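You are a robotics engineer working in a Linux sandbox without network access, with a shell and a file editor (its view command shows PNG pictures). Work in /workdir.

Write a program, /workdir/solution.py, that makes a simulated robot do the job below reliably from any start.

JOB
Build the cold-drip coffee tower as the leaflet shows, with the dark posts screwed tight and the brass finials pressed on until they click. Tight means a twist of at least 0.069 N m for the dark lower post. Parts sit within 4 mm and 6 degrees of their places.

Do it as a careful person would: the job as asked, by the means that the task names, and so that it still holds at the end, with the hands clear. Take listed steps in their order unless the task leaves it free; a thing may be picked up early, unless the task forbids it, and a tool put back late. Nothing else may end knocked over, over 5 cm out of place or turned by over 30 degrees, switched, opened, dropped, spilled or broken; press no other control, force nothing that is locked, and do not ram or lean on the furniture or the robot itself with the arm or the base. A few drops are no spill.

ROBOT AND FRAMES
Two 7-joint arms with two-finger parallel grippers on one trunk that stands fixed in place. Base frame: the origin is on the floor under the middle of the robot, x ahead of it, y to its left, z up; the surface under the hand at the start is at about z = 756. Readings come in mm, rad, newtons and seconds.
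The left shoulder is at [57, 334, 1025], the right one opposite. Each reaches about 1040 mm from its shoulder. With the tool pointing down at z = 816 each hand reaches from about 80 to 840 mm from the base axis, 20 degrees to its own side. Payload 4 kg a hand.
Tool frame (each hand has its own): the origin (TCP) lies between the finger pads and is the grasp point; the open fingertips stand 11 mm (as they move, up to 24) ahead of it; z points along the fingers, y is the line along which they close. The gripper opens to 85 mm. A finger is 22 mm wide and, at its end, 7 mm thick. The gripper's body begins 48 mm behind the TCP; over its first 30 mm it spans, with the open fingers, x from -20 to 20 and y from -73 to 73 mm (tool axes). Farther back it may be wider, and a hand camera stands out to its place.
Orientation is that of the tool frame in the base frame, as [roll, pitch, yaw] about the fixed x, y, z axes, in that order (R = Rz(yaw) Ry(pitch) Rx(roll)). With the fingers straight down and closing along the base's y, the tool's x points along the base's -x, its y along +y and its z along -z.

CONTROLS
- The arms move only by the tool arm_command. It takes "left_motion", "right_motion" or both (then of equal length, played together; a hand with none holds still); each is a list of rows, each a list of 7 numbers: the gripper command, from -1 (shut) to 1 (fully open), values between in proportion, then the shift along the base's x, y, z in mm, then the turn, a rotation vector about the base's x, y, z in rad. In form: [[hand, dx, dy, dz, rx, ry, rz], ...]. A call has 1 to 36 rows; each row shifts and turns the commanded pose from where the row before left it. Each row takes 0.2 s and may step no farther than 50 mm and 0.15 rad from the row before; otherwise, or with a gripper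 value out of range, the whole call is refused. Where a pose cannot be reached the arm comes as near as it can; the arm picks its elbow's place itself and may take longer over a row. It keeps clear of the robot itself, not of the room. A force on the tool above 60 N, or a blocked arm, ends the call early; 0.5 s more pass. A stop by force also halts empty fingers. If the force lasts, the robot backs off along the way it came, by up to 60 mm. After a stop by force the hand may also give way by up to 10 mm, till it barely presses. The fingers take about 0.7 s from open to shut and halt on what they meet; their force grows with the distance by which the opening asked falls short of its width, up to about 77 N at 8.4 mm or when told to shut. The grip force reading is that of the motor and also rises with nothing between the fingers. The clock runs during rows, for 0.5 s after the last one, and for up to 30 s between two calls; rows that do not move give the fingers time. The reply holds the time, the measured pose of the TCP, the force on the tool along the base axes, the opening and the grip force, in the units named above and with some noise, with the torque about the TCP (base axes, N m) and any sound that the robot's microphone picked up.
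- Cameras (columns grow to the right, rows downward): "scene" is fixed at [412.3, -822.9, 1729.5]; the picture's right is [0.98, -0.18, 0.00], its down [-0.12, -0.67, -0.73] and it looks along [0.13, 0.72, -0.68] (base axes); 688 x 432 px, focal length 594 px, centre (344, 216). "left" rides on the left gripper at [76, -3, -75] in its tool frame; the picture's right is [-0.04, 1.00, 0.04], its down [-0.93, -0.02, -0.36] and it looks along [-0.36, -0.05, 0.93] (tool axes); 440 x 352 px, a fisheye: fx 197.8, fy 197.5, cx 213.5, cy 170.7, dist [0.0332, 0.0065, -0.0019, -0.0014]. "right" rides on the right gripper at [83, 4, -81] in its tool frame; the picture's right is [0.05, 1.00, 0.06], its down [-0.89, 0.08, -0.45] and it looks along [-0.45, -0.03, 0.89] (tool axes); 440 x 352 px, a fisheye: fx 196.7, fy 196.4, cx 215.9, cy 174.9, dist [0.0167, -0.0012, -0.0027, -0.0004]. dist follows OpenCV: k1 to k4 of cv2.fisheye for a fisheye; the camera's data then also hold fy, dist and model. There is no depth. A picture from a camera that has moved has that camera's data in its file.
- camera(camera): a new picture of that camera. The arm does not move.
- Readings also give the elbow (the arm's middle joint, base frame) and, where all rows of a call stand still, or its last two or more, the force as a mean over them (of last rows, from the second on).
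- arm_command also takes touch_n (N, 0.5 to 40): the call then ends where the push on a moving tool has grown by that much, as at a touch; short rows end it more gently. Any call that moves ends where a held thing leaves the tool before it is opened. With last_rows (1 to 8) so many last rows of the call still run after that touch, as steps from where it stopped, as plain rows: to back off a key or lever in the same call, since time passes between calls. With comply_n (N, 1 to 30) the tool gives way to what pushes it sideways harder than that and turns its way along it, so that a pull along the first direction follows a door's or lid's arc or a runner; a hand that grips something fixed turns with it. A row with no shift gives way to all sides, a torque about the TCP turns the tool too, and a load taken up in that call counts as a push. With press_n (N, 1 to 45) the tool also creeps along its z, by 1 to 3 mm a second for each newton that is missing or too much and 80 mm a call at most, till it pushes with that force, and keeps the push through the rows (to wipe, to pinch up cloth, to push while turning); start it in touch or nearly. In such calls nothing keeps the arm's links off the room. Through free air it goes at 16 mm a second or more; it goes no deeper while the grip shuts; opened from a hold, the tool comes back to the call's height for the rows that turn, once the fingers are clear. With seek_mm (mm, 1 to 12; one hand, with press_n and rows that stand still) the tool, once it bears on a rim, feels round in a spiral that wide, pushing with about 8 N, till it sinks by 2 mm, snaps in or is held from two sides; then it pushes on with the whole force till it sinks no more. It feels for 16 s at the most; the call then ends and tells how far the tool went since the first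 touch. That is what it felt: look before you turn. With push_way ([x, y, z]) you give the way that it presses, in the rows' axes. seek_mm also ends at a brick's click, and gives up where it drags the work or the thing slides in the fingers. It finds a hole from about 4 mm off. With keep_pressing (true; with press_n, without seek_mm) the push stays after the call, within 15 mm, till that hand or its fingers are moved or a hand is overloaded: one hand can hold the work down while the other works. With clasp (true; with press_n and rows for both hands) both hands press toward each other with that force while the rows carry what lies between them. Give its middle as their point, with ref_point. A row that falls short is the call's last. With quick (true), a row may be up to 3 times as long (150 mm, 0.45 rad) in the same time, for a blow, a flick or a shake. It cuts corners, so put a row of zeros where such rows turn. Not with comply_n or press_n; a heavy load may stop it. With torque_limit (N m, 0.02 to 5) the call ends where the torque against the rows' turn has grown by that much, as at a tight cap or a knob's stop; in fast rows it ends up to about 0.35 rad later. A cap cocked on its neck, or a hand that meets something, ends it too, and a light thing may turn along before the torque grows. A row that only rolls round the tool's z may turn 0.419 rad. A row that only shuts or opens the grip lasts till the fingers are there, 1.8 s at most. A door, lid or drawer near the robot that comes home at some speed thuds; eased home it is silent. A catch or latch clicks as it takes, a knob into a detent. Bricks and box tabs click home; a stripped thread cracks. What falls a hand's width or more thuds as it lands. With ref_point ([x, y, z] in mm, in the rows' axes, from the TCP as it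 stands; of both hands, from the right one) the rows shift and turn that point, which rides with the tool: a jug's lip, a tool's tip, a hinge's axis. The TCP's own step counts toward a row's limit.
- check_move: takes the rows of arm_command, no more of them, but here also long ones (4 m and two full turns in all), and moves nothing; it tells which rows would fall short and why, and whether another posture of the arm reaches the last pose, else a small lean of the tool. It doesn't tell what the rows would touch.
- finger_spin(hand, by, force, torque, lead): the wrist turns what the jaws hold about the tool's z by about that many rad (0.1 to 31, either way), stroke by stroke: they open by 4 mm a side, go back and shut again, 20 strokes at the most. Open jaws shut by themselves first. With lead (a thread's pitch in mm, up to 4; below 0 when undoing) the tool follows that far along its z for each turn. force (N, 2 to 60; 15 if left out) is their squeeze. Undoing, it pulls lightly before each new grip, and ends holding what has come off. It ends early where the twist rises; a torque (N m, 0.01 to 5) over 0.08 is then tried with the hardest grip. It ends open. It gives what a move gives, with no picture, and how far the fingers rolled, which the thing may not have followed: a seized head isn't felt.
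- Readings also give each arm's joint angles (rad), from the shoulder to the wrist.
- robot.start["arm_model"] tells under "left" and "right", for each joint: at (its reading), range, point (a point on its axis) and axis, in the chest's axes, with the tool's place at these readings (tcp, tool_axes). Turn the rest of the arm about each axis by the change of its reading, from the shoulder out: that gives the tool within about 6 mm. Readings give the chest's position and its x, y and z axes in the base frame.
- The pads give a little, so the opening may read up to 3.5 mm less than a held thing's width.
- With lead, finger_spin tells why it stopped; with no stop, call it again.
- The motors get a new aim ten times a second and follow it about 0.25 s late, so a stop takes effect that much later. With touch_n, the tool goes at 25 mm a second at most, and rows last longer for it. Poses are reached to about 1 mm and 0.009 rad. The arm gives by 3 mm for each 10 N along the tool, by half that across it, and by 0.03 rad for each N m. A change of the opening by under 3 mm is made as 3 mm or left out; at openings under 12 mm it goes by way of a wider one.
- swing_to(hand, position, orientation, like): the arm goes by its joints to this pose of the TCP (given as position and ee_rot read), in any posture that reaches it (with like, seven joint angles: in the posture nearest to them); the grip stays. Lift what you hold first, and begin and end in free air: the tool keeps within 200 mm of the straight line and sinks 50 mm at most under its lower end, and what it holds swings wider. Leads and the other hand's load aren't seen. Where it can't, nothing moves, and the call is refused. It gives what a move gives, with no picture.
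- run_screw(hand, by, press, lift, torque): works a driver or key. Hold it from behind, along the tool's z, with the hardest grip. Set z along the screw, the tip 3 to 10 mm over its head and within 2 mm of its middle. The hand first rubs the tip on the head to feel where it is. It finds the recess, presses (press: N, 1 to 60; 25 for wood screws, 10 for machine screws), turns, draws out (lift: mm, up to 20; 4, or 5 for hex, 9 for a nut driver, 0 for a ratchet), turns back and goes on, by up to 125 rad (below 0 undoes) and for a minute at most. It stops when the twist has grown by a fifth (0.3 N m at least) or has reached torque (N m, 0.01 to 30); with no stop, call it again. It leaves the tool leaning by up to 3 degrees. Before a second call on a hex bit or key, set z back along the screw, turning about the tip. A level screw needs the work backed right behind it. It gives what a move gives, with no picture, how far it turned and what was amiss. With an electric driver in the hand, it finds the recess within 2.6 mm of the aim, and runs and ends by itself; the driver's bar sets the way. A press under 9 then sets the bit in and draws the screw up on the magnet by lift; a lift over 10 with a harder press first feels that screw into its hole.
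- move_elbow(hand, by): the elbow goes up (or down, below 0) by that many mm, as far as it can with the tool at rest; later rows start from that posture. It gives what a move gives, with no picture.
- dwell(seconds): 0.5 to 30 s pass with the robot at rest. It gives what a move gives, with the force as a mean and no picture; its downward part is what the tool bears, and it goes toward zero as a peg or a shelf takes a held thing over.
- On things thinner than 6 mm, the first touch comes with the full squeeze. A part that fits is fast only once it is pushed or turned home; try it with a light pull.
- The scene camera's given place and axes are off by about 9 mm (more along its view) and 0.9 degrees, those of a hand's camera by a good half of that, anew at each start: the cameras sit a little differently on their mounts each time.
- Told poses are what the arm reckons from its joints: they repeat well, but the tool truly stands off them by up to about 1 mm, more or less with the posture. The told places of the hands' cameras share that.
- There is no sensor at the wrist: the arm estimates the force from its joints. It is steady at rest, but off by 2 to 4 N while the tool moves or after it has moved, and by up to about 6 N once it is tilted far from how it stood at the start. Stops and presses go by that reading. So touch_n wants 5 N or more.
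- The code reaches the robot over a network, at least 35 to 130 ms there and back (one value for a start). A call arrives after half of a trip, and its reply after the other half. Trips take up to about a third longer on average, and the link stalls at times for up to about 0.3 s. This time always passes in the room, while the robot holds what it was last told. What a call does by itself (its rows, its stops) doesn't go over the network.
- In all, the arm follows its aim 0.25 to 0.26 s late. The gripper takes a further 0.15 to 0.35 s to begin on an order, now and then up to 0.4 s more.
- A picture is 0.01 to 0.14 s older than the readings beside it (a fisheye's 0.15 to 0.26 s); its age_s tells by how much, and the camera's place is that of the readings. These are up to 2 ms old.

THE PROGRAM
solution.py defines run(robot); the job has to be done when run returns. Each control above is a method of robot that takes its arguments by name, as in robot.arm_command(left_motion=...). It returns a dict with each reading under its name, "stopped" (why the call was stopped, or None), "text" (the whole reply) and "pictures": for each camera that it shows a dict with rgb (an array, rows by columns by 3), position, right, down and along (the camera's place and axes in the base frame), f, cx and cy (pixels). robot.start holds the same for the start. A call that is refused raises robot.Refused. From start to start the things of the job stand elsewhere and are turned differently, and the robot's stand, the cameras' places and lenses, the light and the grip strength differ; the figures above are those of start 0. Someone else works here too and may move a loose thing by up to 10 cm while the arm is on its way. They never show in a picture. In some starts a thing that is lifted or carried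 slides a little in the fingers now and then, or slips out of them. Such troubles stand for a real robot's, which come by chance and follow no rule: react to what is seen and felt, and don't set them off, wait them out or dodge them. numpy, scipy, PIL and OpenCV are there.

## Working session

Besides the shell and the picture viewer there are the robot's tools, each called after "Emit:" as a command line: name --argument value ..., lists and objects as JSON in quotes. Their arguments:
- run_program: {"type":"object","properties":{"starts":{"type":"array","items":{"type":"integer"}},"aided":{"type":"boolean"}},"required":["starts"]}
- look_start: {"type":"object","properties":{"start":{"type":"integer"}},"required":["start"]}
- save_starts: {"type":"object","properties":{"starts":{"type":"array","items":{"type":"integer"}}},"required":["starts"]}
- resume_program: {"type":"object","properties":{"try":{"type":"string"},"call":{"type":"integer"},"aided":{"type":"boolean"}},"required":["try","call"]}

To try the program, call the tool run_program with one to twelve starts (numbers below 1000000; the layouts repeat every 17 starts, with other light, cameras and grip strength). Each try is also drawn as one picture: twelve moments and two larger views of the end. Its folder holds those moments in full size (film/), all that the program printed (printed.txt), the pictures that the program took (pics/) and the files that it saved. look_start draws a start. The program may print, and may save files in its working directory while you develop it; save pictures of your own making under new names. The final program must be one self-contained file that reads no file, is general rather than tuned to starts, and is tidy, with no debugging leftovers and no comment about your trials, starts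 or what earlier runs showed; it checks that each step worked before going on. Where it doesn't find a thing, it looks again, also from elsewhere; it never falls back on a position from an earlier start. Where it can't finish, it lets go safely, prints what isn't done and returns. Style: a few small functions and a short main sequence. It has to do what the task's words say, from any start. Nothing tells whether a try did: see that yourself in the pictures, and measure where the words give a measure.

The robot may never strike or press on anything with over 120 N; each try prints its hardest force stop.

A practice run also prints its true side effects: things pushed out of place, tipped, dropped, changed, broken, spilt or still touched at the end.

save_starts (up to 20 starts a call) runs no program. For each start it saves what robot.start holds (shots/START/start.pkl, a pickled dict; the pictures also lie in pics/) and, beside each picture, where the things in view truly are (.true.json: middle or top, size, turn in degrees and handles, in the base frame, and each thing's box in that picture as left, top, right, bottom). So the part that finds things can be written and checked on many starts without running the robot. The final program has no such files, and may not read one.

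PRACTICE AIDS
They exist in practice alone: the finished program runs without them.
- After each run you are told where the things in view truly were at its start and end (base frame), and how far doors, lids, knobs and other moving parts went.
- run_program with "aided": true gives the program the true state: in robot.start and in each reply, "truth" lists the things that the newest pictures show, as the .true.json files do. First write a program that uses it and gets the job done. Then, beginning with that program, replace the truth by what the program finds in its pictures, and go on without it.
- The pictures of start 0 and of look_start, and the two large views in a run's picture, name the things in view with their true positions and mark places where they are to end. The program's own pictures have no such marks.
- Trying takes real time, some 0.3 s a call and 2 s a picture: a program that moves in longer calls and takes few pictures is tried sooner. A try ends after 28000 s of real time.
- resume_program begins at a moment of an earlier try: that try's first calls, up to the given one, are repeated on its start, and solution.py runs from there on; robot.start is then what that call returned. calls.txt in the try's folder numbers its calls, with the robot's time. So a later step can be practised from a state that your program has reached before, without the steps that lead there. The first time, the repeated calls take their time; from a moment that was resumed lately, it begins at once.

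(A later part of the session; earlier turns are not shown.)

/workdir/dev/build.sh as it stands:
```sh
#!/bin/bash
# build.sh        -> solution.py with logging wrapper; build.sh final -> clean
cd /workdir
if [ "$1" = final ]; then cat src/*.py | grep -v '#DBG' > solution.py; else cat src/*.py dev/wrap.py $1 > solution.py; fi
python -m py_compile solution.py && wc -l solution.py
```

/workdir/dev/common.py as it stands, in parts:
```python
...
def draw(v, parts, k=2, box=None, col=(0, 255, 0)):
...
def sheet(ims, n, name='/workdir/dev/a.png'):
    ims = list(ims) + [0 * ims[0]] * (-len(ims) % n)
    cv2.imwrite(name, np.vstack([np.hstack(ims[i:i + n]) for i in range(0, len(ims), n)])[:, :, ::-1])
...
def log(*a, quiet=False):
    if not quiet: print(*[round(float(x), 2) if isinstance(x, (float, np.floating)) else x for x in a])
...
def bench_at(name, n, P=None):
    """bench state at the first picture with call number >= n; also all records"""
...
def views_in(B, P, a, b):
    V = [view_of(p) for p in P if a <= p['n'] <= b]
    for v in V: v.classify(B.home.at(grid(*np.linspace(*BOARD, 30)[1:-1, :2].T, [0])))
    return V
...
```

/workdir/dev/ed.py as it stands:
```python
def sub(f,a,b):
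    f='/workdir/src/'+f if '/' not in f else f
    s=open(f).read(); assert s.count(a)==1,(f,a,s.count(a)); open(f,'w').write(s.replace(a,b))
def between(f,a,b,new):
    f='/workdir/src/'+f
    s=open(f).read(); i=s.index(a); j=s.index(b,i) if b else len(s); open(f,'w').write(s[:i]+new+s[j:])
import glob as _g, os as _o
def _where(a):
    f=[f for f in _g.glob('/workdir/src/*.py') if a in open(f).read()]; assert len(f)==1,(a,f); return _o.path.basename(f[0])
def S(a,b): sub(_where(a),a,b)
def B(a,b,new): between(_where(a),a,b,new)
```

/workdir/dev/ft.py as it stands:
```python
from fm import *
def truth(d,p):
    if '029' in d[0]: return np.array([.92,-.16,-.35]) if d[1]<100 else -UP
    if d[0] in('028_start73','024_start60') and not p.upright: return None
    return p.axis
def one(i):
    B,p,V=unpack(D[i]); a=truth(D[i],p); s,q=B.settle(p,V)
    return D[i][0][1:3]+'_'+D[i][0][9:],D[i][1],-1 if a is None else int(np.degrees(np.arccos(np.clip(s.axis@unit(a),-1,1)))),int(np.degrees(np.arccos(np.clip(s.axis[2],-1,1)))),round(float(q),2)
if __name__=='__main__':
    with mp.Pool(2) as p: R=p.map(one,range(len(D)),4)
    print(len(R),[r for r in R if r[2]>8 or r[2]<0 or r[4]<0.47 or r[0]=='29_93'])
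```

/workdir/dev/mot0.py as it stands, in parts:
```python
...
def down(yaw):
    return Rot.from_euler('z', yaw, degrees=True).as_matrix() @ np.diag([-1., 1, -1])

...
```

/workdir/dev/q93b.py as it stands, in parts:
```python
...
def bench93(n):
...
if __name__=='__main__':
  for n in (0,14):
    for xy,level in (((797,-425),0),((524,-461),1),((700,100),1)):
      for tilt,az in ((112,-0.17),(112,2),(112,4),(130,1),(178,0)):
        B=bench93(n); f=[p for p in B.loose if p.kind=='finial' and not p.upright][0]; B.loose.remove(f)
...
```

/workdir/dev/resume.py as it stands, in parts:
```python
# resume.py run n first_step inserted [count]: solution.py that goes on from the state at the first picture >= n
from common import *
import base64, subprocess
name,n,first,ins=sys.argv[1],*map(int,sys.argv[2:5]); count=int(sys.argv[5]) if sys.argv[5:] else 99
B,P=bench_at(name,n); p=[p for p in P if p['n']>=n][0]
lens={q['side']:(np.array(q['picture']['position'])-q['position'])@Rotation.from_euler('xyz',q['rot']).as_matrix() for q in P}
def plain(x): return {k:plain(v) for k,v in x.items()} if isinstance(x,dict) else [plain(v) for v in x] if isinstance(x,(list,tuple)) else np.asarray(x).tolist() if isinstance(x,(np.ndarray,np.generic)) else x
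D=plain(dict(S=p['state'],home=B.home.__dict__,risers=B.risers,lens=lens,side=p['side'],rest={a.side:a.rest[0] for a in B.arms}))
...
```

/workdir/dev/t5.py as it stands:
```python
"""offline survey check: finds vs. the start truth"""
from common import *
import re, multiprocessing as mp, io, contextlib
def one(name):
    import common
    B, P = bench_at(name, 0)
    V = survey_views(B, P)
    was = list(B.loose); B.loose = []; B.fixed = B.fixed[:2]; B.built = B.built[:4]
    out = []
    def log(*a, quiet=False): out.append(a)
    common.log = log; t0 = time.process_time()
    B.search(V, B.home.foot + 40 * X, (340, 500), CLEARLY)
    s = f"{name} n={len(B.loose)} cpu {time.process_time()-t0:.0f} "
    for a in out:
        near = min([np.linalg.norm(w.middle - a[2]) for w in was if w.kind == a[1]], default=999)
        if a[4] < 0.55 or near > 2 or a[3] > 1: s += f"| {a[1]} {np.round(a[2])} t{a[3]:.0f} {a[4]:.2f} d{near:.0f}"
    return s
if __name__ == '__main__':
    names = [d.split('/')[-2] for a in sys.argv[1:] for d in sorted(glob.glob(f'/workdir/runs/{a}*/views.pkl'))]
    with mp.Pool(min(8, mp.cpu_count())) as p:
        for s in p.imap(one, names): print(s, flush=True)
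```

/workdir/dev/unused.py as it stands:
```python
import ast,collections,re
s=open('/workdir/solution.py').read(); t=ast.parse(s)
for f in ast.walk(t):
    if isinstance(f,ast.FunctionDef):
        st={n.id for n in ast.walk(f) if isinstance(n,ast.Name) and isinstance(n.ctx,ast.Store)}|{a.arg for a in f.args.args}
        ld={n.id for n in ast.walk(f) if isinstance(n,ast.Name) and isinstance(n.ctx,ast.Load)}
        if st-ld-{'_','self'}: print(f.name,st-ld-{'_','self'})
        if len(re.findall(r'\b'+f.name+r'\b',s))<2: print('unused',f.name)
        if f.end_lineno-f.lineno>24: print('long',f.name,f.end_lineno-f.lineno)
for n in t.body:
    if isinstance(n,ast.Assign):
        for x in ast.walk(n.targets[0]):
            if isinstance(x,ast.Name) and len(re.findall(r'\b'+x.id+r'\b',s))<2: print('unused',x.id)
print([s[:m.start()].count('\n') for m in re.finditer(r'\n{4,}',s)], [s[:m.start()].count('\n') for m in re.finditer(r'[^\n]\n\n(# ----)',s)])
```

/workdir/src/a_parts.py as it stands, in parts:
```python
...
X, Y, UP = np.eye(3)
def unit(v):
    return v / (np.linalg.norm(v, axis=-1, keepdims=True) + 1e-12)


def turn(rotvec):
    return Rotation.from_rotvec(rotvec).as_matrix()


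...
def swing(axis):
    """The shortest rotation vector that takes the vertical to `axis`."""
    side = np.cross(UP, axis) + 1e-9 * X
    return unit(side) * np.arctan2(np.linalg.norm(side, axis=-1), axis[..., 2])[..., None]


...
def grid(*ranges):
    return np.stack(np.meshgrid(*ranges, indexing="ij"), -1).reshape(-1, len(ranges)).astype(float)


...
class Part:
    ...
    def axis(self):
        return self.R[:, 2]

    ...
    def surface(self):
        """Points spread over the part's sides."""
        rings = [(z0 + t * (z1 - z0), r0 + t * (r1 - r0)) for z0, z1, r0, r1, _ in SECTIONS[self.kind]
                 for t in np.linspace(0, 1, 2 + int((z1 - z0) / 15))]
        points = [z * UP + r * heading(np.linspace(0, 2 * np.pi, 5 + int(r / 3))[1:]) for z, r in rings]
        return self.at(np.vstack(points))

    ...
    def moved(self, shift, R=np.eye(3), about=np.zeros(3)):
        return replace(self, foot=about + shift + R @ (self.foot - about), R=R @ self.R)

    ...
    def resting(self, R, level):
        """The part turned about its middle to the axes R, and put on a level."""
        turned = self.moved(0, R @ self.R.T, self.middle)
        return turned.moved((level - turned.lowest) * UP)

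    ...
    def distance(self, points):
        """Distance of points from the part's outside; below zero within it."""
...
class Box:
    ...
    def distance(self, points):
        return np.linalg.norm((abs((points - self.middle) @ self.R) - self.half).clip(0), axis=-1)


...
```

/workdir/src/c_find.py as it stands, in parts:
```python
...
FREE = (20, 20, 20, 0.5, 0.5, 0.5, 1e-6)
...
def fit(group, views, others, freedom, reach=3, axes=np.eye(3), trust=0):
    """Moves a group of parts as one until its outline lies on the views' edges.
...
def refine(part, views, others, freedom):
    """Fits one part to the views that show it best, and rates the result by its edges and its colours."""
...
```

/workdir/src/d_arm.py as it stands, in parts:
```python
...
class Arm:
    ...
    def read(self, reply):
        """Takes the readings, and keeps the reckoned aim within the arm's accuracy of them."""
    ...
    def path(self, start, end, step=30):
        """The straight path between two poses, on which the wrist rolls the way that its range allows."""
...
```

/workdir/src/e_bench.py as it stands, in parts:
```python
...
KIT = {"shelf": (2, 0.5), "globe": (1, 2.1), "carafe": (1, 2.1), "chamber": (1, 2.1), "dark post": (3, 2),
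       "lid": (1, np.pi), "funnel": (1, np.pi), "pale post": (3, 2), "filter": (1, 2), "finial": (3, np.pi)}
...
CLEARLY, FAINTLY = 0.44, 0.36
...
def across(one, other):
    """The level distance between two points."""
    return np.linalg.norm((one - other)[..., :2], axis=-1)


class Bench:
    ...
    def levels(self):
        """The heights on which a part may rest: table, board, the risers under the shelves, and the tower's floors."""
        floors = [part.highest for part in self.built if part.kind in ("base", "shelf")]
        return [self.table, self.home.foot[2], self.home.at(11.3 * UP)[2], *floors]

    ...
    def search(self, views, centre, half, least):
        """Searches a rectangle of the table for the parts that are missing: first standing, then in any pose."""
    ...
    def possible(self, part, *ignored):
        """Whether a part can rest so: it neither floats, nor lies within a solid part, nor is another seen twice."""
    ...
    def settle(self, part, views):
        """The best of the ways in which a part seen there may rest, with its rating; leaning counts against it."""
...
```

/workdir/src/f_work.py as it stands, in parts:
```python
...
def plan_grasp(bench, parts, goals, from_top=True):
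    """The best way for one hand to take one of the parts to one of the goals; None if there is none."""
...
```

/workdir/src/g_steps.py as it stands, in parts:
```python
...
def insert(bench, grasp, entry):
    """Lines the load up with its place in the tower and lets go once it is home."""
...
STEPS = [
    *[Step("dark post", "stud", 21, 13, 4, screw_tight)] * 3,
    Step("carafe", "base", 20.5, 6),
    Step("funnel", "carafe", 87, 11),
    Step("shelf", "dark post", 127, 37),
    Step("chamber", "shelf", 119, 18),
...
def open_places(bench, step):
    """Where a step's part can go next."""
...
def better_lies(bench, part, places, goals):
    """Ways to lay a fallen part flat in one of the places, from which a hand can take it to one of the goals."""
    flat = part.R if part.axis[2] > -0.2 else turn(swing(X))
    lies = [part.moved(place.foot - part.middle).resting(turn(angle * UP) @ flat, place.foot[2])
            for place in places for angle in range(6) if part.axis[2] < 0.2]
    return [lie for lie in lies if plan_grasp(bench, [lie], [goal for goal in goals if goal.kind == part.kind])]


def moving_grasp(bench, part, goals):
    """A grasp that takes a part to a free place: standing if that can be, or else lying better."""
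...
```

```bash
cd /workdir; python - <<'E'
import sys; sys.path.insert(0,'/workdir/dev')
from ed import *
B('def better_lies(','def moving_grasp(','''def better_lies(bench, part, places, goals):
    """Ways to lay a fallen part in one of the places: less upside down, or so that a hand can take it to a goal."""
    R = part.R if part.axis[2] > -0.2 else turn(max(np.arccos(max(part.axis[2], -1)) - np.pi / 3, np.pi / 2) * Y)
    lies = [part.moved(place.foot - part.middle).resting(turn(angle * UP) @ R, place.foot[2])
            for place in places for angle in range(6) if part.axis[2] < 0.2]
    goals = [goal for goal in goals if goal.kind == part.kind]
    return [lie for lie in lies if lie.axis[2] < -0.01 and R is not part.R or plan_grasp(bench, [lie], goals)]


''')
B('def better_lies(','def moving_grasp(','''def better_lies(bench, part, places, goals):
    """Ways to lay a fallen part in one of the places: so that a hand can take it to a goal, or less upside down."""
    tilt, inverted = np.linalg.norm(swing(part.axis)), part.axis[2] < -0.2
    R = turn(max(tilt - np.pi / 3, np.pi / 2) * Y) if inverted else part.R
    lies = [part.moved(place.foot - part.middle).resting(turn(angle * UP) @ R, place.foot[2])
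            for place in places for angle in range(6) if part.axis[2] < 0.2]
    good = [lie for lie in lies if plan_grasp(bench, [lie], [goal for goal in goals if goal.kind == part.kind])]
    return lies if inverted and not good else good


''')
E
cd dev; sed -i 's/for n in (0,14):/for n in (14,):/; s/for tilt,az in ((112,-0.17),(112,2),(112,4),(130,1),(178,0)):/for tilt,az in ((90,0),(100,2),(120,3),(150,1),(178,0),(175,2)):/' q93b.py; OMP_NUM_THREADS=1 timeout 570 python q93b.py
```

```text
14 (797, -425) 90 0 ('right', 'part', 89, 'goal', 89, '', 'tool', 15, 15, 3.8) 18s
14 (797, -425) 100 2 ('right', 'part', 0, 'goal', 0, '', 'tool', 45, 45, 4.0) 17s
14 (797, -425) 120 3 ('right', 'part', 120, 'goal', 90, '', 'tool', 30, 0, 3.3) 18s
14 (797, -425) 150 1 ('right', 'part', 0, 'goal', 0, '', 'tool', 45, 45, 4.0) 18s
14 (797, -425) 178 0 ('right', 'part', 0, 'goal', 0, '', 'tool', 45, 45, 4.0) 18s
14 (797, -425) 175 2 ('right', 'part', 0, 'goal', 0, '', 'tool', 45, 45, 4.0) 18s
14 (524, -461) 90 0 ('right', 'part', 89, 'goal', 0, 'tower', 'tool', 14, 75, 6.8) 1s
14 (524, -461) 100 2 ('right', 'part', 0, 'goal', 0, '', 'tool', 0, 0, 2.6) 16s
14 (524, -461) 120 3 ('right', 'part', 120, 'goal', 90, '', 'tool', 32, 0, 3.5) 17s
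14 (524, -461) 150 1 ('left', 'part', 150, 'goal', 90, '', 'tool', 52, 14, 4.8) 17s
14 (524, -461) 178 0 ('right', 'part', 0, 'goal', 0, '', 'tool', 0, 0, 2.6) 18s
14 (524, -461) 175 2 ('right', 'part', 0, 'goal', 0, '', 'tool', 0, 0, 2.6) 18s
14 (700, 100) 90 0 ('left', 'part', 89, 'goal', 89, '', 'tool', 9, 0, 3.4) 18s
14 (700, 100) 100 2 ('right', 'part', 0, 'goal', 0, '', 'tool', 45, 45, 3.7) 16s
14 (700, 100) 120 3 ('right', 'part', 120, 'goal', 90, '', 'tool', 30, 0, 2.7) 17s
14 (700, 100) 150 1 ('left', 'part', 150, 'goal', 90, '', 'tool', 49, 14, 4.8) 17s
14 (700, 100) 178 0 ('right', 'part', 0, 'goal', 0, '', 'tool', 45, 45, 3.7) 17s
14 (700, 100) 175 2 ('right', 'part', 0, 'goal', 0, '', 'tool', 45, 45, 3.7) 17s
```

```bash
cd /workdir; python - <<'E'
import sys; sys.path.insert(0,'/workdir/dev')
from ed import *
B('def better_lies(','def moving_grasp(','''def better_lies(bench, part, places, goals):
    """Ways to lay a fallen part in one of the places: less upside down, or so that a hand can take it to a goal."""
    tilt, goals = np.linalg.norm(swing(part.axis)), [goal for goal in goals if goal.kind == part.kind]
    flatter = np.clip(np.pi / 2, tilt - np.pi / 3, tilt)
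    lies = [part.moved(place.foot - part.middle).resting(turn(angle * UP) @ turn(flatter * Y), place.foot[2])
            for place in places for angle in range(6) if part.axis[2] < 0.2]
    return [lie for lie in lies if flatter > np.pi / 2 or plan_grasp(bench, [lie], goals)]


''')
S('positions[:1], Rs[:1], [part], -200)[0]','positions[:1], Rs[:1], [part], -999)[0]')
E
cd dev; OMP_NUM_THREADS=1 timeout 570 python q93b.py
```

```text
14 (797, -425) 90 0 ('right', 'part', 89, 'goal', 89, '', 'tool', 15, 15, 3.8) 21s
14 (797, -425) 100 2 ('right', 'part', 100, 'goal', 89, '', 'tool', 25, 14, 4.4) 21s
14 (797, -425) 120 3 ('right', 'part', 120, 'goal', 90, '', 'tool', 30, 0, 3.3) 21s
14 (797, -425) 150 1 ('right', 'part', 0, 'goal', 0, '', 'tool', 45, 45, 4.0) 6s
14 (797, -425) 178 0 ('right', 'part', 177, 'goal', 117, '', 'tool', 46, 17, 3.5) 6s
14 (797, -425) 175 2 ('right', 'part', 175, 'goal', 115, '', 'tool', 45, 19, 3.4) 5s
14 (524, -461) 90 0 ('right', 'part', 89, 'goal', 0, 'tower', 'tool', 14, 75, 6.8) 1s
14 (524, -461) 100 2 ('right', 'part', 100, 'goal', 89, '', 'tool', 11, 0, 2.8) 21s
14 (524, -461) 120 3 ('right', 'part', 120, 'goal', 90, '', 'tool', 32, 0, 3.5) 21s
14 (524, -461) 150 1 ('left', 'part', 150, 'goal', 90, '', 'tool', 52, 14, 4.8) 5s
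14 (524, -461) 178 0 ('right', 'part', 177, 'goal', 117, '', 'tool', 45, 17, 2.9) 6s
14 (524, -461) 175 2 ('right', 'part', 175, 'goal', 115, '', 'tool', 40, 19, 3.1) 5s
14 (700, 100) 90 0 ('left', 'part', 89, 'goal', 89, '', 'tool', 9, 0, 3.4) 21s
14 (700, 100) 100 2 ('left', 'part', 100, 'goal', 89, '', 'tool', 10, 0, 2.9) 21s
14 (700, 100) 120 3 ('right', 'part', 120, 'goal', 90, '', 'tool', 30, 0, 2.7) 21s
14 (700, 100) 150 1 ('left', 'part', 150, 'goal', 90, '', 'tool', 49, 14, 4.8) 5s
14 (700, 100) 178 0 ('right', 'part', 177, 'goal', 117, '', 'tool', 61, 2, 2.9) 6s
14 (700, 100) 175 2 ('right', 'part', 175, 'goal', 115, '', 'tool', 56, 4, 2.9) 6s
```

```bash
cd /workdir/dev; python - <<'E'
s=open('resume.py').read()
a=s.index("name,n,first"); b=s.index("def plain")
s=s[:a]+'''from q93b import bench93
first,ins,count=14,0,99
B=bench93(14); f=[p for p in B.loose if p.kind=='finial'][0]; B.loose.remove(f)
B.loose.append(Part('finial',np.array([526,-462,B.home.foot[2]]),np.eye(3),f.scale) if sys.argv[1]=='board' else open_places(B,STEPS[14])[0])
lens={a.side:a.lens for a in B.arms}
p=dict(side='right',state=dict(error={a.side:a.camera_error for a in B.arms},table=B.table,fixed=[f.__dict__ for f in B.fixed],built=[f.__dict__ for f in B.built],loose=[f.__dict__ for f in B.loose]))
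'''+s[b:]
open('resume93.py','w').write(s)
E
python resume93.py board
```

```text
1722 solution.py
```

Emit:
resume_program --try "029_start93" --call 631 --aided true

```text
start 93: the program ran to its end; ended at 2171 s after 126 calls; force stops 0; side effects: none; picture: runs/031_start93/film.png
truly, at the start (base frame, mm): tower base middle [622.0, -114.0, 789.0], turned -95.0 degrees; pale upper post middle [586.0, -270.0, 836.0], turned -95.0 degrees; pale upper post middle [569.0, -323.0, 836.0], turned 79.0 degrees; pale upper post middle [561.0, -361.0, 836.0], turned 53.0 degrees; round shelf middle [725.0, 55.0, 788.0], turned -95.0 degrees; round shelf middle [586.0, 193.0, 788.0], turned -162.0 degrees; small glass carafe middle [546.0, 42.0, 811.0], turned -95.0 degrees; china funnel middle [663.0, -344.0, 785.0], turned 37.0 degrees; glass brew chamber middle [817.0, -202.0, 800.0], turned -86.0 degrees; lift-out filter middle [621.0, -466.0, 818.0], turned 93.0 degrees; glass water globe middle [772.0, 199.0, 817.0], turned -95.0 degrees; globe lid middle [701.0, -438.0, 787.0], turned -77.0 degrees; dark lower post middle [511.0, -264.0, 843.0], turned -95.0 degrees; brass finial middle [614.0, -304.0, 784.0], turned 157.0 degrees; dark lower post middle [501.0, -310.0, 843.0], turned -38.0 degrees; brass finial middle [723.0, -312.0, 784.0], turned -112.0 degrees
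truly, at the end (base frame, mm): tower base middle [622.0, -114.0, 789.0], turned -96.0 degrees; pale upper post middle [586.0, -163.0, 970.0], turned -150.0 degrees; pale upper post middle [683.0, -120.0, 970.0], turned 54.0 degrees; pale upper post middle [597.0, -58.0, 970.0], turned 7.0 degrees; round shelf middle [622.0, -114.0, 1019.0], turned -95.0 degrees; round shelf middle [622.0, -114.0, 902.0], turned 144.0 degrees; small glass carafe middle [623.0, -114.0, 831.0], turned -131.0 degrees; glass brew chamber middle [623.0, -115.0, 930.0], turned -144.0 degrees; lift-out filter middle [623.0, -116.0, 940.0], turned 117.0 degrees; glass water globe middle [622.0, -114.0, 1051.0], turned -160.0 degrees; globe lid middle [623.0, -114.0, 1102.0], turned 7.0 degrees; dark lower post middle [586.0, -163.0, 864.0], turned 88.0 degrees; brass finial middle [586.0, -163.0, 1035.0], turned -68.0 degrees; dark lower post middle [597.0, -57.0, 864.0], turned -146.0 degrees; brass finial middle [597.0, -58.0, 1035.0], turned 152.0 degrees; dark lower post middle [683.0, -120.0, 864.0], turned 80.0 degrees
```

```bash
cd /workdir; grep -v '  \. ' runs/031_start93/log.txt | cut -c1-170; grep 'heard' runs/031_start93/log.txt | cut -c1-260; grep -n 'press_n' runs/031_start93/log.txt | cut -c1-200
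```

```text
[9] ~   revisit finial [ 1.6 -0.7  1.9] 0.52 T?
[9] == finial right 3.08 tilt 20.21 [ 527.3 -463.7  798.7] [516.9  79.4 788.4]
[14] seen [ 0.6  2.4 -0. ] 0.45 T?
[17] load [ 0.1  0.  -0.9] [0, 0, 0] 0.49 T?
[20] load [0, 0, 0] [0, 0, 0] 0.5 T?
[22] gap [1.  0.4 2.8]
[24] SETBACK no hand can bring it to its place
[32] tower [0.1 1.6 0. ] -0.53 0.65 T[-0.1 -1.3 -1. ]
[38]   revisit finial [-4.6 -1.1 -0.2] 0.55 T?
[46] ~   revisit finial [ 0.3 -1.8 -0. ] 0.57 T?
[46] == finial left 7.2 tilt 75.0 [511.5  75.8 783.3] [ 683.  -118.5 1026.6]
[48] seen [0.3 1.  0. ] 0.54 T?
[51] load [ 0.  -0.2  0.2] [0, 0, 0] 0.31 T?
[54] seat [ 0.2  0.2 -0. ] -0.1 0.59 T[-0.3 -1.6 -1. ]
[54] load [0, 0, -1] [0, 0, 0] 0.33 T?
[56] gap [-0.6 -0.3 -2.1]
[66] tower [ 0.2 -0.9 -0. ] -0.4 0.6 T[-0.3 -0.4 -1. ]
[66] placed [-0.4  0.6 -1.7] [-6.1 -5.8] 3.0 0.54 T?
[72] tower [-0. -0. -0.] -0.1 0.64 T[-0.3 -0.4 -1. ]
[78] ~   revisit globe [-0.3  0.  -0. ] 0.67 T[-0.   0.2 -1. ]
[78] == globe left 0.54 tilt 30.0 [772.  198.8 774. ] [ 622.3 -113.6 1008.8]
[80] seen [-0.2  0.1  0. ] 0.48 T[ 0.1  0.1 -1. ]
[83] load [ 0.2 -0.3  0.9] [0, 0, 0] 0.51 T[ 0.4 -0.3 -2. ]
[86] seat [-0.1 -0.2 -0. ] -0.04 0.58 T[-0.2 -0.2 -1. ]
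[86] load [0, 0, -1] [0, 0, 0] 0.45 T[-0.3  0.  -1.6]t1
[88] gap [-0.1  0.3 -0.3]
[97] tower [-0.  -0.3 -0. ] -0.09 0.61 T[-0.3 -0.  -1. ]
[97] placed [-0.5  0.   0.7] [-0.4  0.4] 0.8 0.45 T[-0.3 -0.  -1.8]
[105] ~   revisit lid [0.8 0.3 0. ] 0.67 T[-0. -1. -1.]
[105] == lid right 2.43 tilt 15.0 [ 701. -437.  774.] [ 622.  -114.  1089.5]
[107] seen [-0.7  0.8 -0. ] 0.5 T[ 0.7 -1.8 -1. ]
[110] load [-0.2 -0.  -0.2] [0, 0, 0] 0.55 T[-0.1 -1.7 -1. ]
[113] seat [-0.7  0.4  0. ] 0.0 0.68 T[ 0.4 -0.5 -1. ]
[113] load [0, 0, 0] [0, 0, 0] 0.49 T[ 1.7 -0.1 -1.7]
[115] gap [ 0.5 -0.3 -0.2]
[123] tower [-0.5  0.7  0. ] 0.36 0.66 T[ 0.2 -0.8 -1. ]
[123] placed [ 0.6 -0.7  1.3] [-0.8  0.5] 1.59 0.58 T[ 1.5 -0.8 -1.5]
[126] cpu 29.8
[56]    . arm_co l 14r g12 {'touch_n': 7} t2013 [ 681.1 -100.6 1046.2] F [-3.   2.   0.8] w 19.6 54.6 q3 -1.72 q7 0.97 tz 0.33 ['heard: snap', "stopped in row 14 (left hand): the force on the tool changed by as much as was asked; the commanded pose now lies on
```

View /workdir/runs/031_start93/film.png

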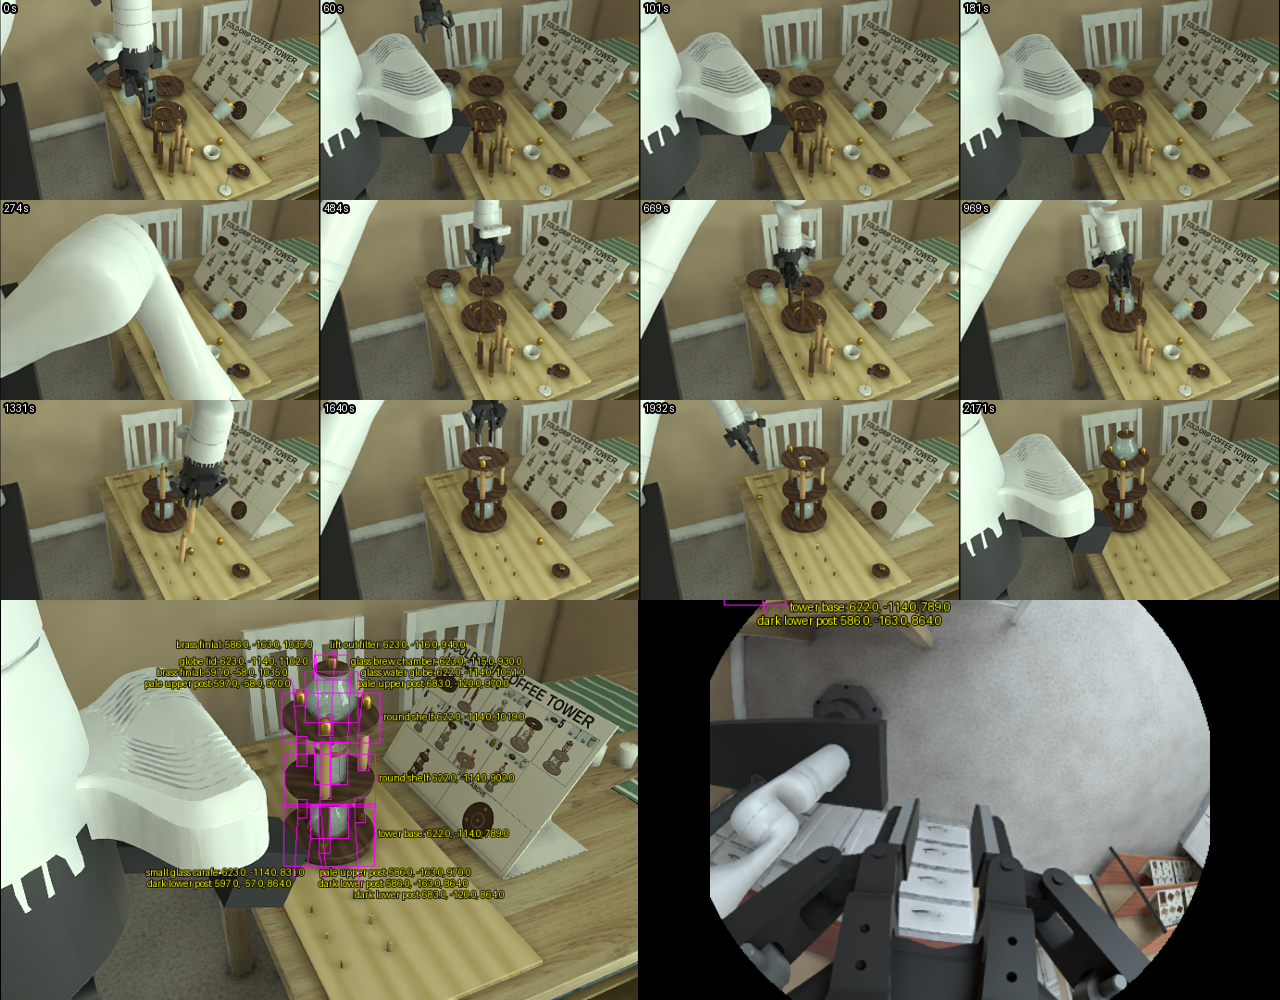

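```bash
cd /workdir/dev; python resume93.py shelf
```

```text
1722 solution.py
```

Emit:
resume_program --try "029_start93" --call 718 --aided true

```text
start 93: the program ran to its end; ended at 4624 s after 943 calls; force stops 0; side effects: none; picture: runs/032_start93/film.png
truly, at the start (base frame, mm): tower base middle [622.0, -114.0, 789.0], turned -95.0 degrees; pale upper post middle [586.0, -270.0, 836.0], turned -95.0 degrees; pale upper post middle [569.0, -323.0, 836.0], turned 79.0 degrees; pale upper post middle [561.0, -361.0, 836.0], turned 53.0 degrees; round shelf middle [725.0, 55.0, 788.0], turned -95.0 degrees; round shelf middle [586.0, 193.0, 788.0], turned -162.0 degrees; small glass carafe middle [546.0, 42.0, 811.0], turned -95.0 degrees; china funnel middle [663.0, -344.0, 785.0], turned 37.0 degrees; glass brew chamber middle [817.0, -202.0, 800.0], turned -86.0 degrees; lift-out filter middle [621.0, -466.0, 818.0], turned 93.0 degrees; glass water globe middle [772.0, 199.0, 817.0], turned -95.0 degrees; globe lid middle [701.0, -438.0, 787.0], turned -77.0 degrees; dark lower post middle [511.0, -264.0, 843.0], turned -95.0 degrees; brass finial middle [614.0, -304.0, 784.0], turned 157.0 degrees; dark lower post middle [501.0, -310.0, 843.0], turned -38.0 degrees; brass finial middle [723.0, -312.0, 784.0], turned -112.0 degrees
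truly, at the end (base frame, mm): tower base middle [621.0, -114.0, 789.0], turned -96.0 degrees; pale upper post middle [585.0, -164.0, 970.0], turned -141.0 degrees; pale upper post middle [682.0, -120.0, 970.0], turned 58.0 degrees; pale upper post middle [596.0, -58.0, 970.0], turned 14.0 degrees; round shelf middle [621.0, -114.0, 1019.0], turned -96.0 degrees; round shelf middle [621.0, -114.0, 902.0], turned 144.0 degrees; small glass carafe middle [621.0, -114.0, 831.0], turned -131.0 degrees; glass brew chamber middle [622.0, -115.0, 930.0], turned -144.0 degrees; lift-out filter middle [622.0, -116.0, 940.0], turned 118.0 degrees; glass water globe middle [771.0, 199.0, 817.0], turned -95.0 degrees; globe lid middle [700.0, -438.0, 787.0], turned -77.0 degrees; dark lower post middle [585.0, -164.0, 864.0], turned 88.0 degrees; brass finial middle [585.0, -164.0, 1037.0], turned -66.0 degrees; dark lower post middle [596.0, -57.0, 864.0], turned -146.0 degrees; brass finial middle [596.0, -58.0, 1037.0], turned 152.0 degrees; dark lower post middle [682.0, -120.0, 864.0], turned 80.0 degrees
NOT DONE it was not found
```

```bash
cd /workdir; grep -v '  \. ' runs/032_start93/log.txt | grep -v '~' | head -n 20 | cut -c1-170; cd dev; cat > q93c.py <<'E'
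from common import *
B,P=bench_at('032_start93',0); L=open('/workdir/runs/032_start93/log.txt').read()
n=int(re.search(r'\[(\d+)\] tower',L)[1]); m=int(re.search(r'\[(\d+)\] +revisit finial',L)[1]); ims=[]
B,_=bench_at('032_start93',n+1,P); B.loose=[p for p in B.loose if p.kind!='finial']
for k in (m,n):
    V=views_in(B,P,k-5,k); g=open_places(B,STEPS[14])[0]
    F=[refine(g.moved(d,turn(np.pi*Y),g.middle),V,B.parts,FREE) for d in grid([0,6],[0,6,12],[0])]
    p,s=max(F,key=rating); print(k,p.middle,p.axis,s,p.lowest,B.levels[-1],B.possible(p),g.foot,min(o.distance(.7*p.surface()+.3*p.middle).min() for o in B.parts),min(o.distance(p.surface()).min() for o in B.parts))
    q,s=B.settle(p,V); print(q.middle,q.axis,s)
    ims+=[draw(v,[p],4,(p.middle,200)) for v in V]
sheet(ims,3)
E
OMP_NUM_THREADS=1 python q93c.py
```

```text
[6]   revisit finial [ 1.7 -0.8 -2.3] 0.15 T?
[124] SETBACK it was not found
[132] tower [-1.1  0.1 -0. ] -0.97 0.62 T[ 0.1  0.1 -1. ]
[240] SETBACK it was not found
[249] tower [-0.5  1.3  0. ] 0.39 0.64 T[ 0.6 -1.1 -1. ]
[357] SETBACK it was not found
[365] tower [ 0.6 -1.3 -0. ] -0.33 0.59 T[ 0.   0.2 -1. ]
[473] SETBACK it was not found
[482] tower [-0.6  1.5  0. ] 0.34 0.61 T[ 0.6 -1.3 -1. ]
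[590] SETBACK it was not found
[598] tower [ 0.4 -1.4 -0. ] -0.44 0.63 T[ 0.2  0.1 -1. ]
[706] SETBACK it was not found
[715] tower [-0.5  1.2  0. ] 0.19 0.57 T[ 0.7 -1.  -1. ]
[823] SETBACK it was not found
[831] tower [ 0.5 -1.2 -0. ] -0.0 0.62 T[ 0.2  0.1 -1. ]
[939] SETBACK it was not found
[943] cpu 698.47
6 [ 683.92 -110.18 1039.54] [ 0.2  -0.   -0.98] 0.2776862361318742 1028.1618882382174 1024.251527491338 True [ 681.8  -120.38 1026.52] 3.032139349995046 0.6440318816253487
[ 684.86 -110.54 1036.46] [ 0.09  0.05 -0.99] 0.2776524474314232
132 [ 684.42 -113.72 1038.68] [ 0.09 -0.01 -1.  ] 0.37007208018011556 1027.2211854128602 1024.251527491338 True [ 681.8  -120.38 1026.52] 0.8751444484410484 -1.5173858296912641
[ 685.44 -113.17 1034.68] [ 0.07 -0.01 -1.  ] 0.25746658078749374
```

View /workdir/dev/a.png

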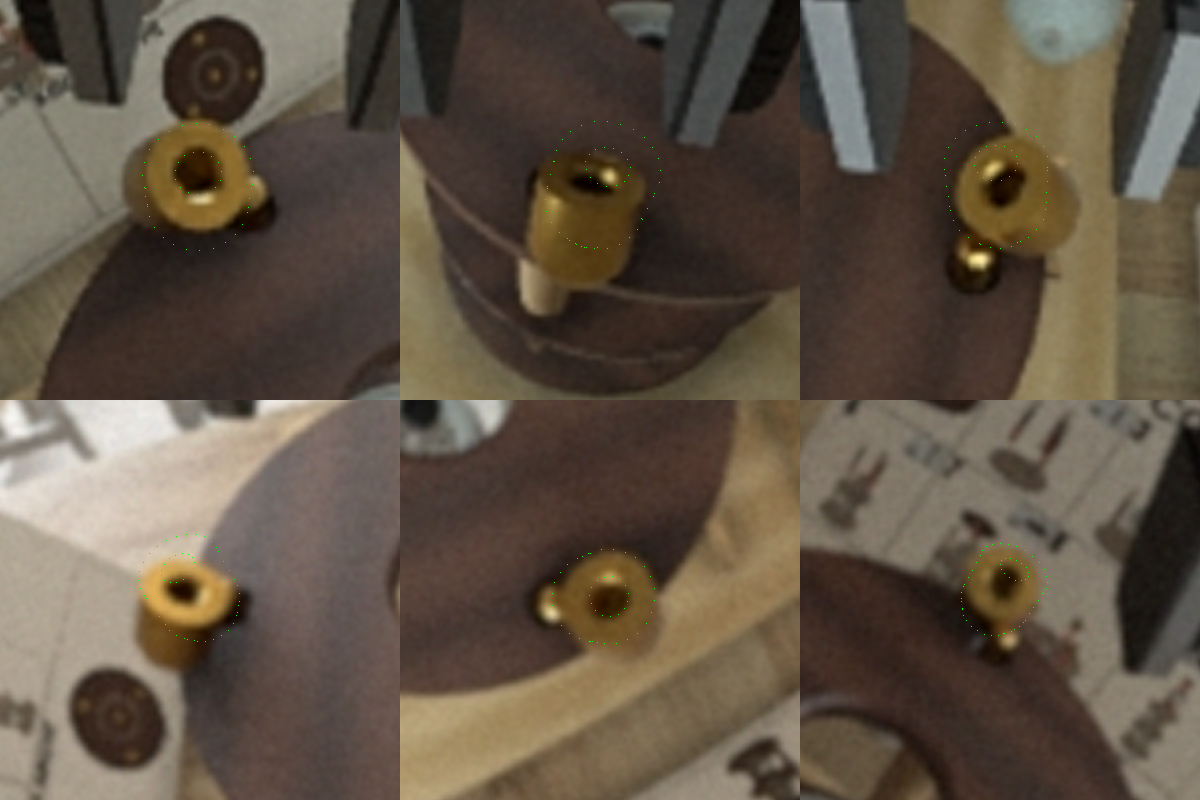

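```bash
cd /workdir; cp -r src old/src_032; python - <<'E'
import sys; sys.path.insert(0,'/workdir/dev')
from ed import *
S('''    (part,), support = fit([part], views, others, freedom, 3 + part.radius / 15)
''','''    reach = max(3 + part.radius / 15, 800 / np.linalg.norm(views[0].eye - part.middle))
    (part,), support = fit([part], views, others, freedom, reach)
''')
E
cd dev; cat > q93d.py <<'E'
from common import *
B,P=bench_at('032_start93',0); L=open('/workdir/runs/032_start93/log.txt').read()
ns=[p['n'] for p in P if p['n']<=140]
for k in ns[2::3]:
    B,_=bench_at('032_start93',133,P); B.loose=[p for p in B.loose if p.kind!='finial']
    V=views_in(B,P,k-5,k)
    if across(V[1].tool[0],B.summit)<170:
        print(k,V[1].tool[0]); B.search(V,V[1].tool[0],(170,170),FAINTLY)
E
OMP_NUM_THREADS=1 python q93d.py
```

```text
6 [ 676.6 -122.  1093.3]
  found finial [ 689.99 -109.52 1033.6 ] 90.0 0.38 
28 [ 552.1 -247.7 1032.6]
36 [ 574.9   38.  1031.5]
88 [ 551.1 -246.1 1030.5]
96 [ 574.9   37.6 1031.1]
132 [ 610.8 -105.1 1093.2]
  found finial [ 691.62 -111.78 1033.9 ] 146.37 0.37 
```

```bash
cd /workdir; python - <<'E'
import sys; sys.path.insert(0,'/workdir/dev')
from ed import *
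S('leaning = [part.axis, -part.axis, -UP, *unit(UP + 0.37 * round_about)]','leaning = [sign * axis for axis in (part.axis, *unit(UP + 0.37 * round_about)) for sign in (1, -1)]')
S('''        finds = [(part, 0)]
''','''        finds, most = [(part, 0)], 1 if part.upright and part.kind != "finial" else KIT[part.kind][1]
''')
S('if not part.upright or axis[2] > 0.5 or part.kind == "finial":','if axis[2] > np.cos(most) - 0.1:')
E
cd dev; OMP_NUM_THREADS=1 python q93d.py; OMP_NUM_THREADS=1 timeout 400 python ft.py
```

```text
6 [ 676.6 -122.  1093.3]
  found finial [ 690.31 -110.71 1036.23] 149.83 0.36 
28 [ 552.1 -247.7 1032.6]
36 [ 574.9   38.  1031.5]
88 [ 551.1 -246.1 1030.5]
96 [ 574.9   37.6 1031.1]
132 [ 610.8 -105.1 1093.2]
  found finial [ 691.74 -111.98 1033.58] 147.55 0.37 
158 [('23_50', 60, 11, 101, 0.52), ('23_50', 153, 15, 104, 0.54), ('24_60', 688, -1, 177, 0.59), ('24_67', 61, 4, 89, 0.46), ('24_67', 113, 89, 0, 0.49), ('28_73', 583, -1, 90, 0.21), ('28_73', 583, -1, 0, 0.34), ('28_73', 615, -1, 90, 0.0), ('28_73', 633, -1, 89, 0.0), ('28_73', 667, -1, 0, 0.34), ('29_93', 0, 6, 116, 0.49), ('29_93', 62, 2, 112, 0.47), ('29_93', 631, 4, 175, 0.39), ('29_93', 637, 2, 177, 0.56), ('29_93', 643, 1, 178, 0.58), ('29_93', 686, 1, 178, 0.59), ('29_93', 692, 2, 177, 0.55)]
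```

```bash
cd /workdir; python - <<'E'
import sys; sys.path.insert(0,'/workdir/dev')
from ed import *
S('''    return arm.clicks > clicks or arm.position[2] <= max(seated, home[2] + min(0.55 * entry, 8))
''','''    deep = arm.position[2] <= max(seated, home[2] + min(0.55 * entry, 8))
    return arm.clicks > clicks or deep and across(arm.position, home) < 0.8 * goal.radius
''')
E
python - <<'E'
import re,glob,numpy as np,collections
D=collections.defaultdict(list)
for f in sorted(glob.glob('/workdir/runs/02[1-8]*/log.txt')):
    k=None
    for l in open(f):
        m=re.match(r'\[\d+\] == (\D+?) (left|right)',l)
        if m: k=m[1]
        m=re.match(r'\[\d+\] (gap|sought) \[(.*)\]',l)
        if m:
            v=np.array(m[2].split(),float)
            if v[2]<8: D[k].append(np.hypot(*v[:2]))
for k,v in D.items(): print(k,len(v),np.sort(v)[-4:].round(1))
E
dev/build.sh final; python dev/unused.py; awk 'length>120' solution.py; cd dev; OMP_NUM_THREADS=1 timeout 560 python t5.py 028_start7[3-9] 024_start67 2>&1 | cut -c1-200
```

```text
dark post 184 [1.4 1.6 1.6 1.7]
carafe 59 [1.3 1.3 1.4 1.4]
funnel 61 [1.2 1.4 1.4 1.5]
shelf 119 [1.6 1.7 1.7 8.8]
chamber 58 [1.1 1.1 1.1 1.4]
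filter 59 [0.8 0.8 0.9 0.9]
pale post 172 [1.1 1.1 1.2 1.4]
finial 179 [2.8 3.4 3.6 4. ]
globe 53 [0.8 0.8 1.1 1.1]
lid 53 [0.9 0.9 0.9 1. ]
ASIDEfinial 10 [0.7 0.7 0.8 0.8]
1619 solution.py
long edges 30
unused run
long survey 25
[] []
028_start73 n=17 cpu 68 | funnel [ 672. -216.  767.] t22 0.63 d0
028_start74 n=17 cpu 66 
028_start75 n=17 cpu 70 | pale post [ 571. -146.  821.] t0 0.54 d0
028_start76 n=17 cpu 87 | finial [ 798. -426.  771.] t90 0.55 d0| chamber [ 817. -201.  800.] t52 0.51 d0
028_start77 n=17 cpu 101 | pale post [ 621. -183.  832.] t0 0.51 d0| chamber [839. -62. 801.] t40 0.50 d0| pale post [ 605. -133.  832.] t0 0.47 d0
028_start78 n=17 cpu 91 | pale post [ 507. -299.  838.] t0 0.52 d0| finial [ 427. -465.  775.] t0 0.47 d0
028_start79 n=17 cpu 73 | finial [ 305. -512.  771.] t0 0.54 d0
024_start67 n=17 cpu 95 | pale post [ 471. -336.  830.] t0 0.54 d0| finial [ 356. -331.  765.] t90 0.48 d0
```

```bash
cd /workdir; cp -r src old/src_033; cp solution.py old/solution_033.py; grep -c 'log(\"' solution.py
```

```text
0
grep: warning: stray \ before "
```

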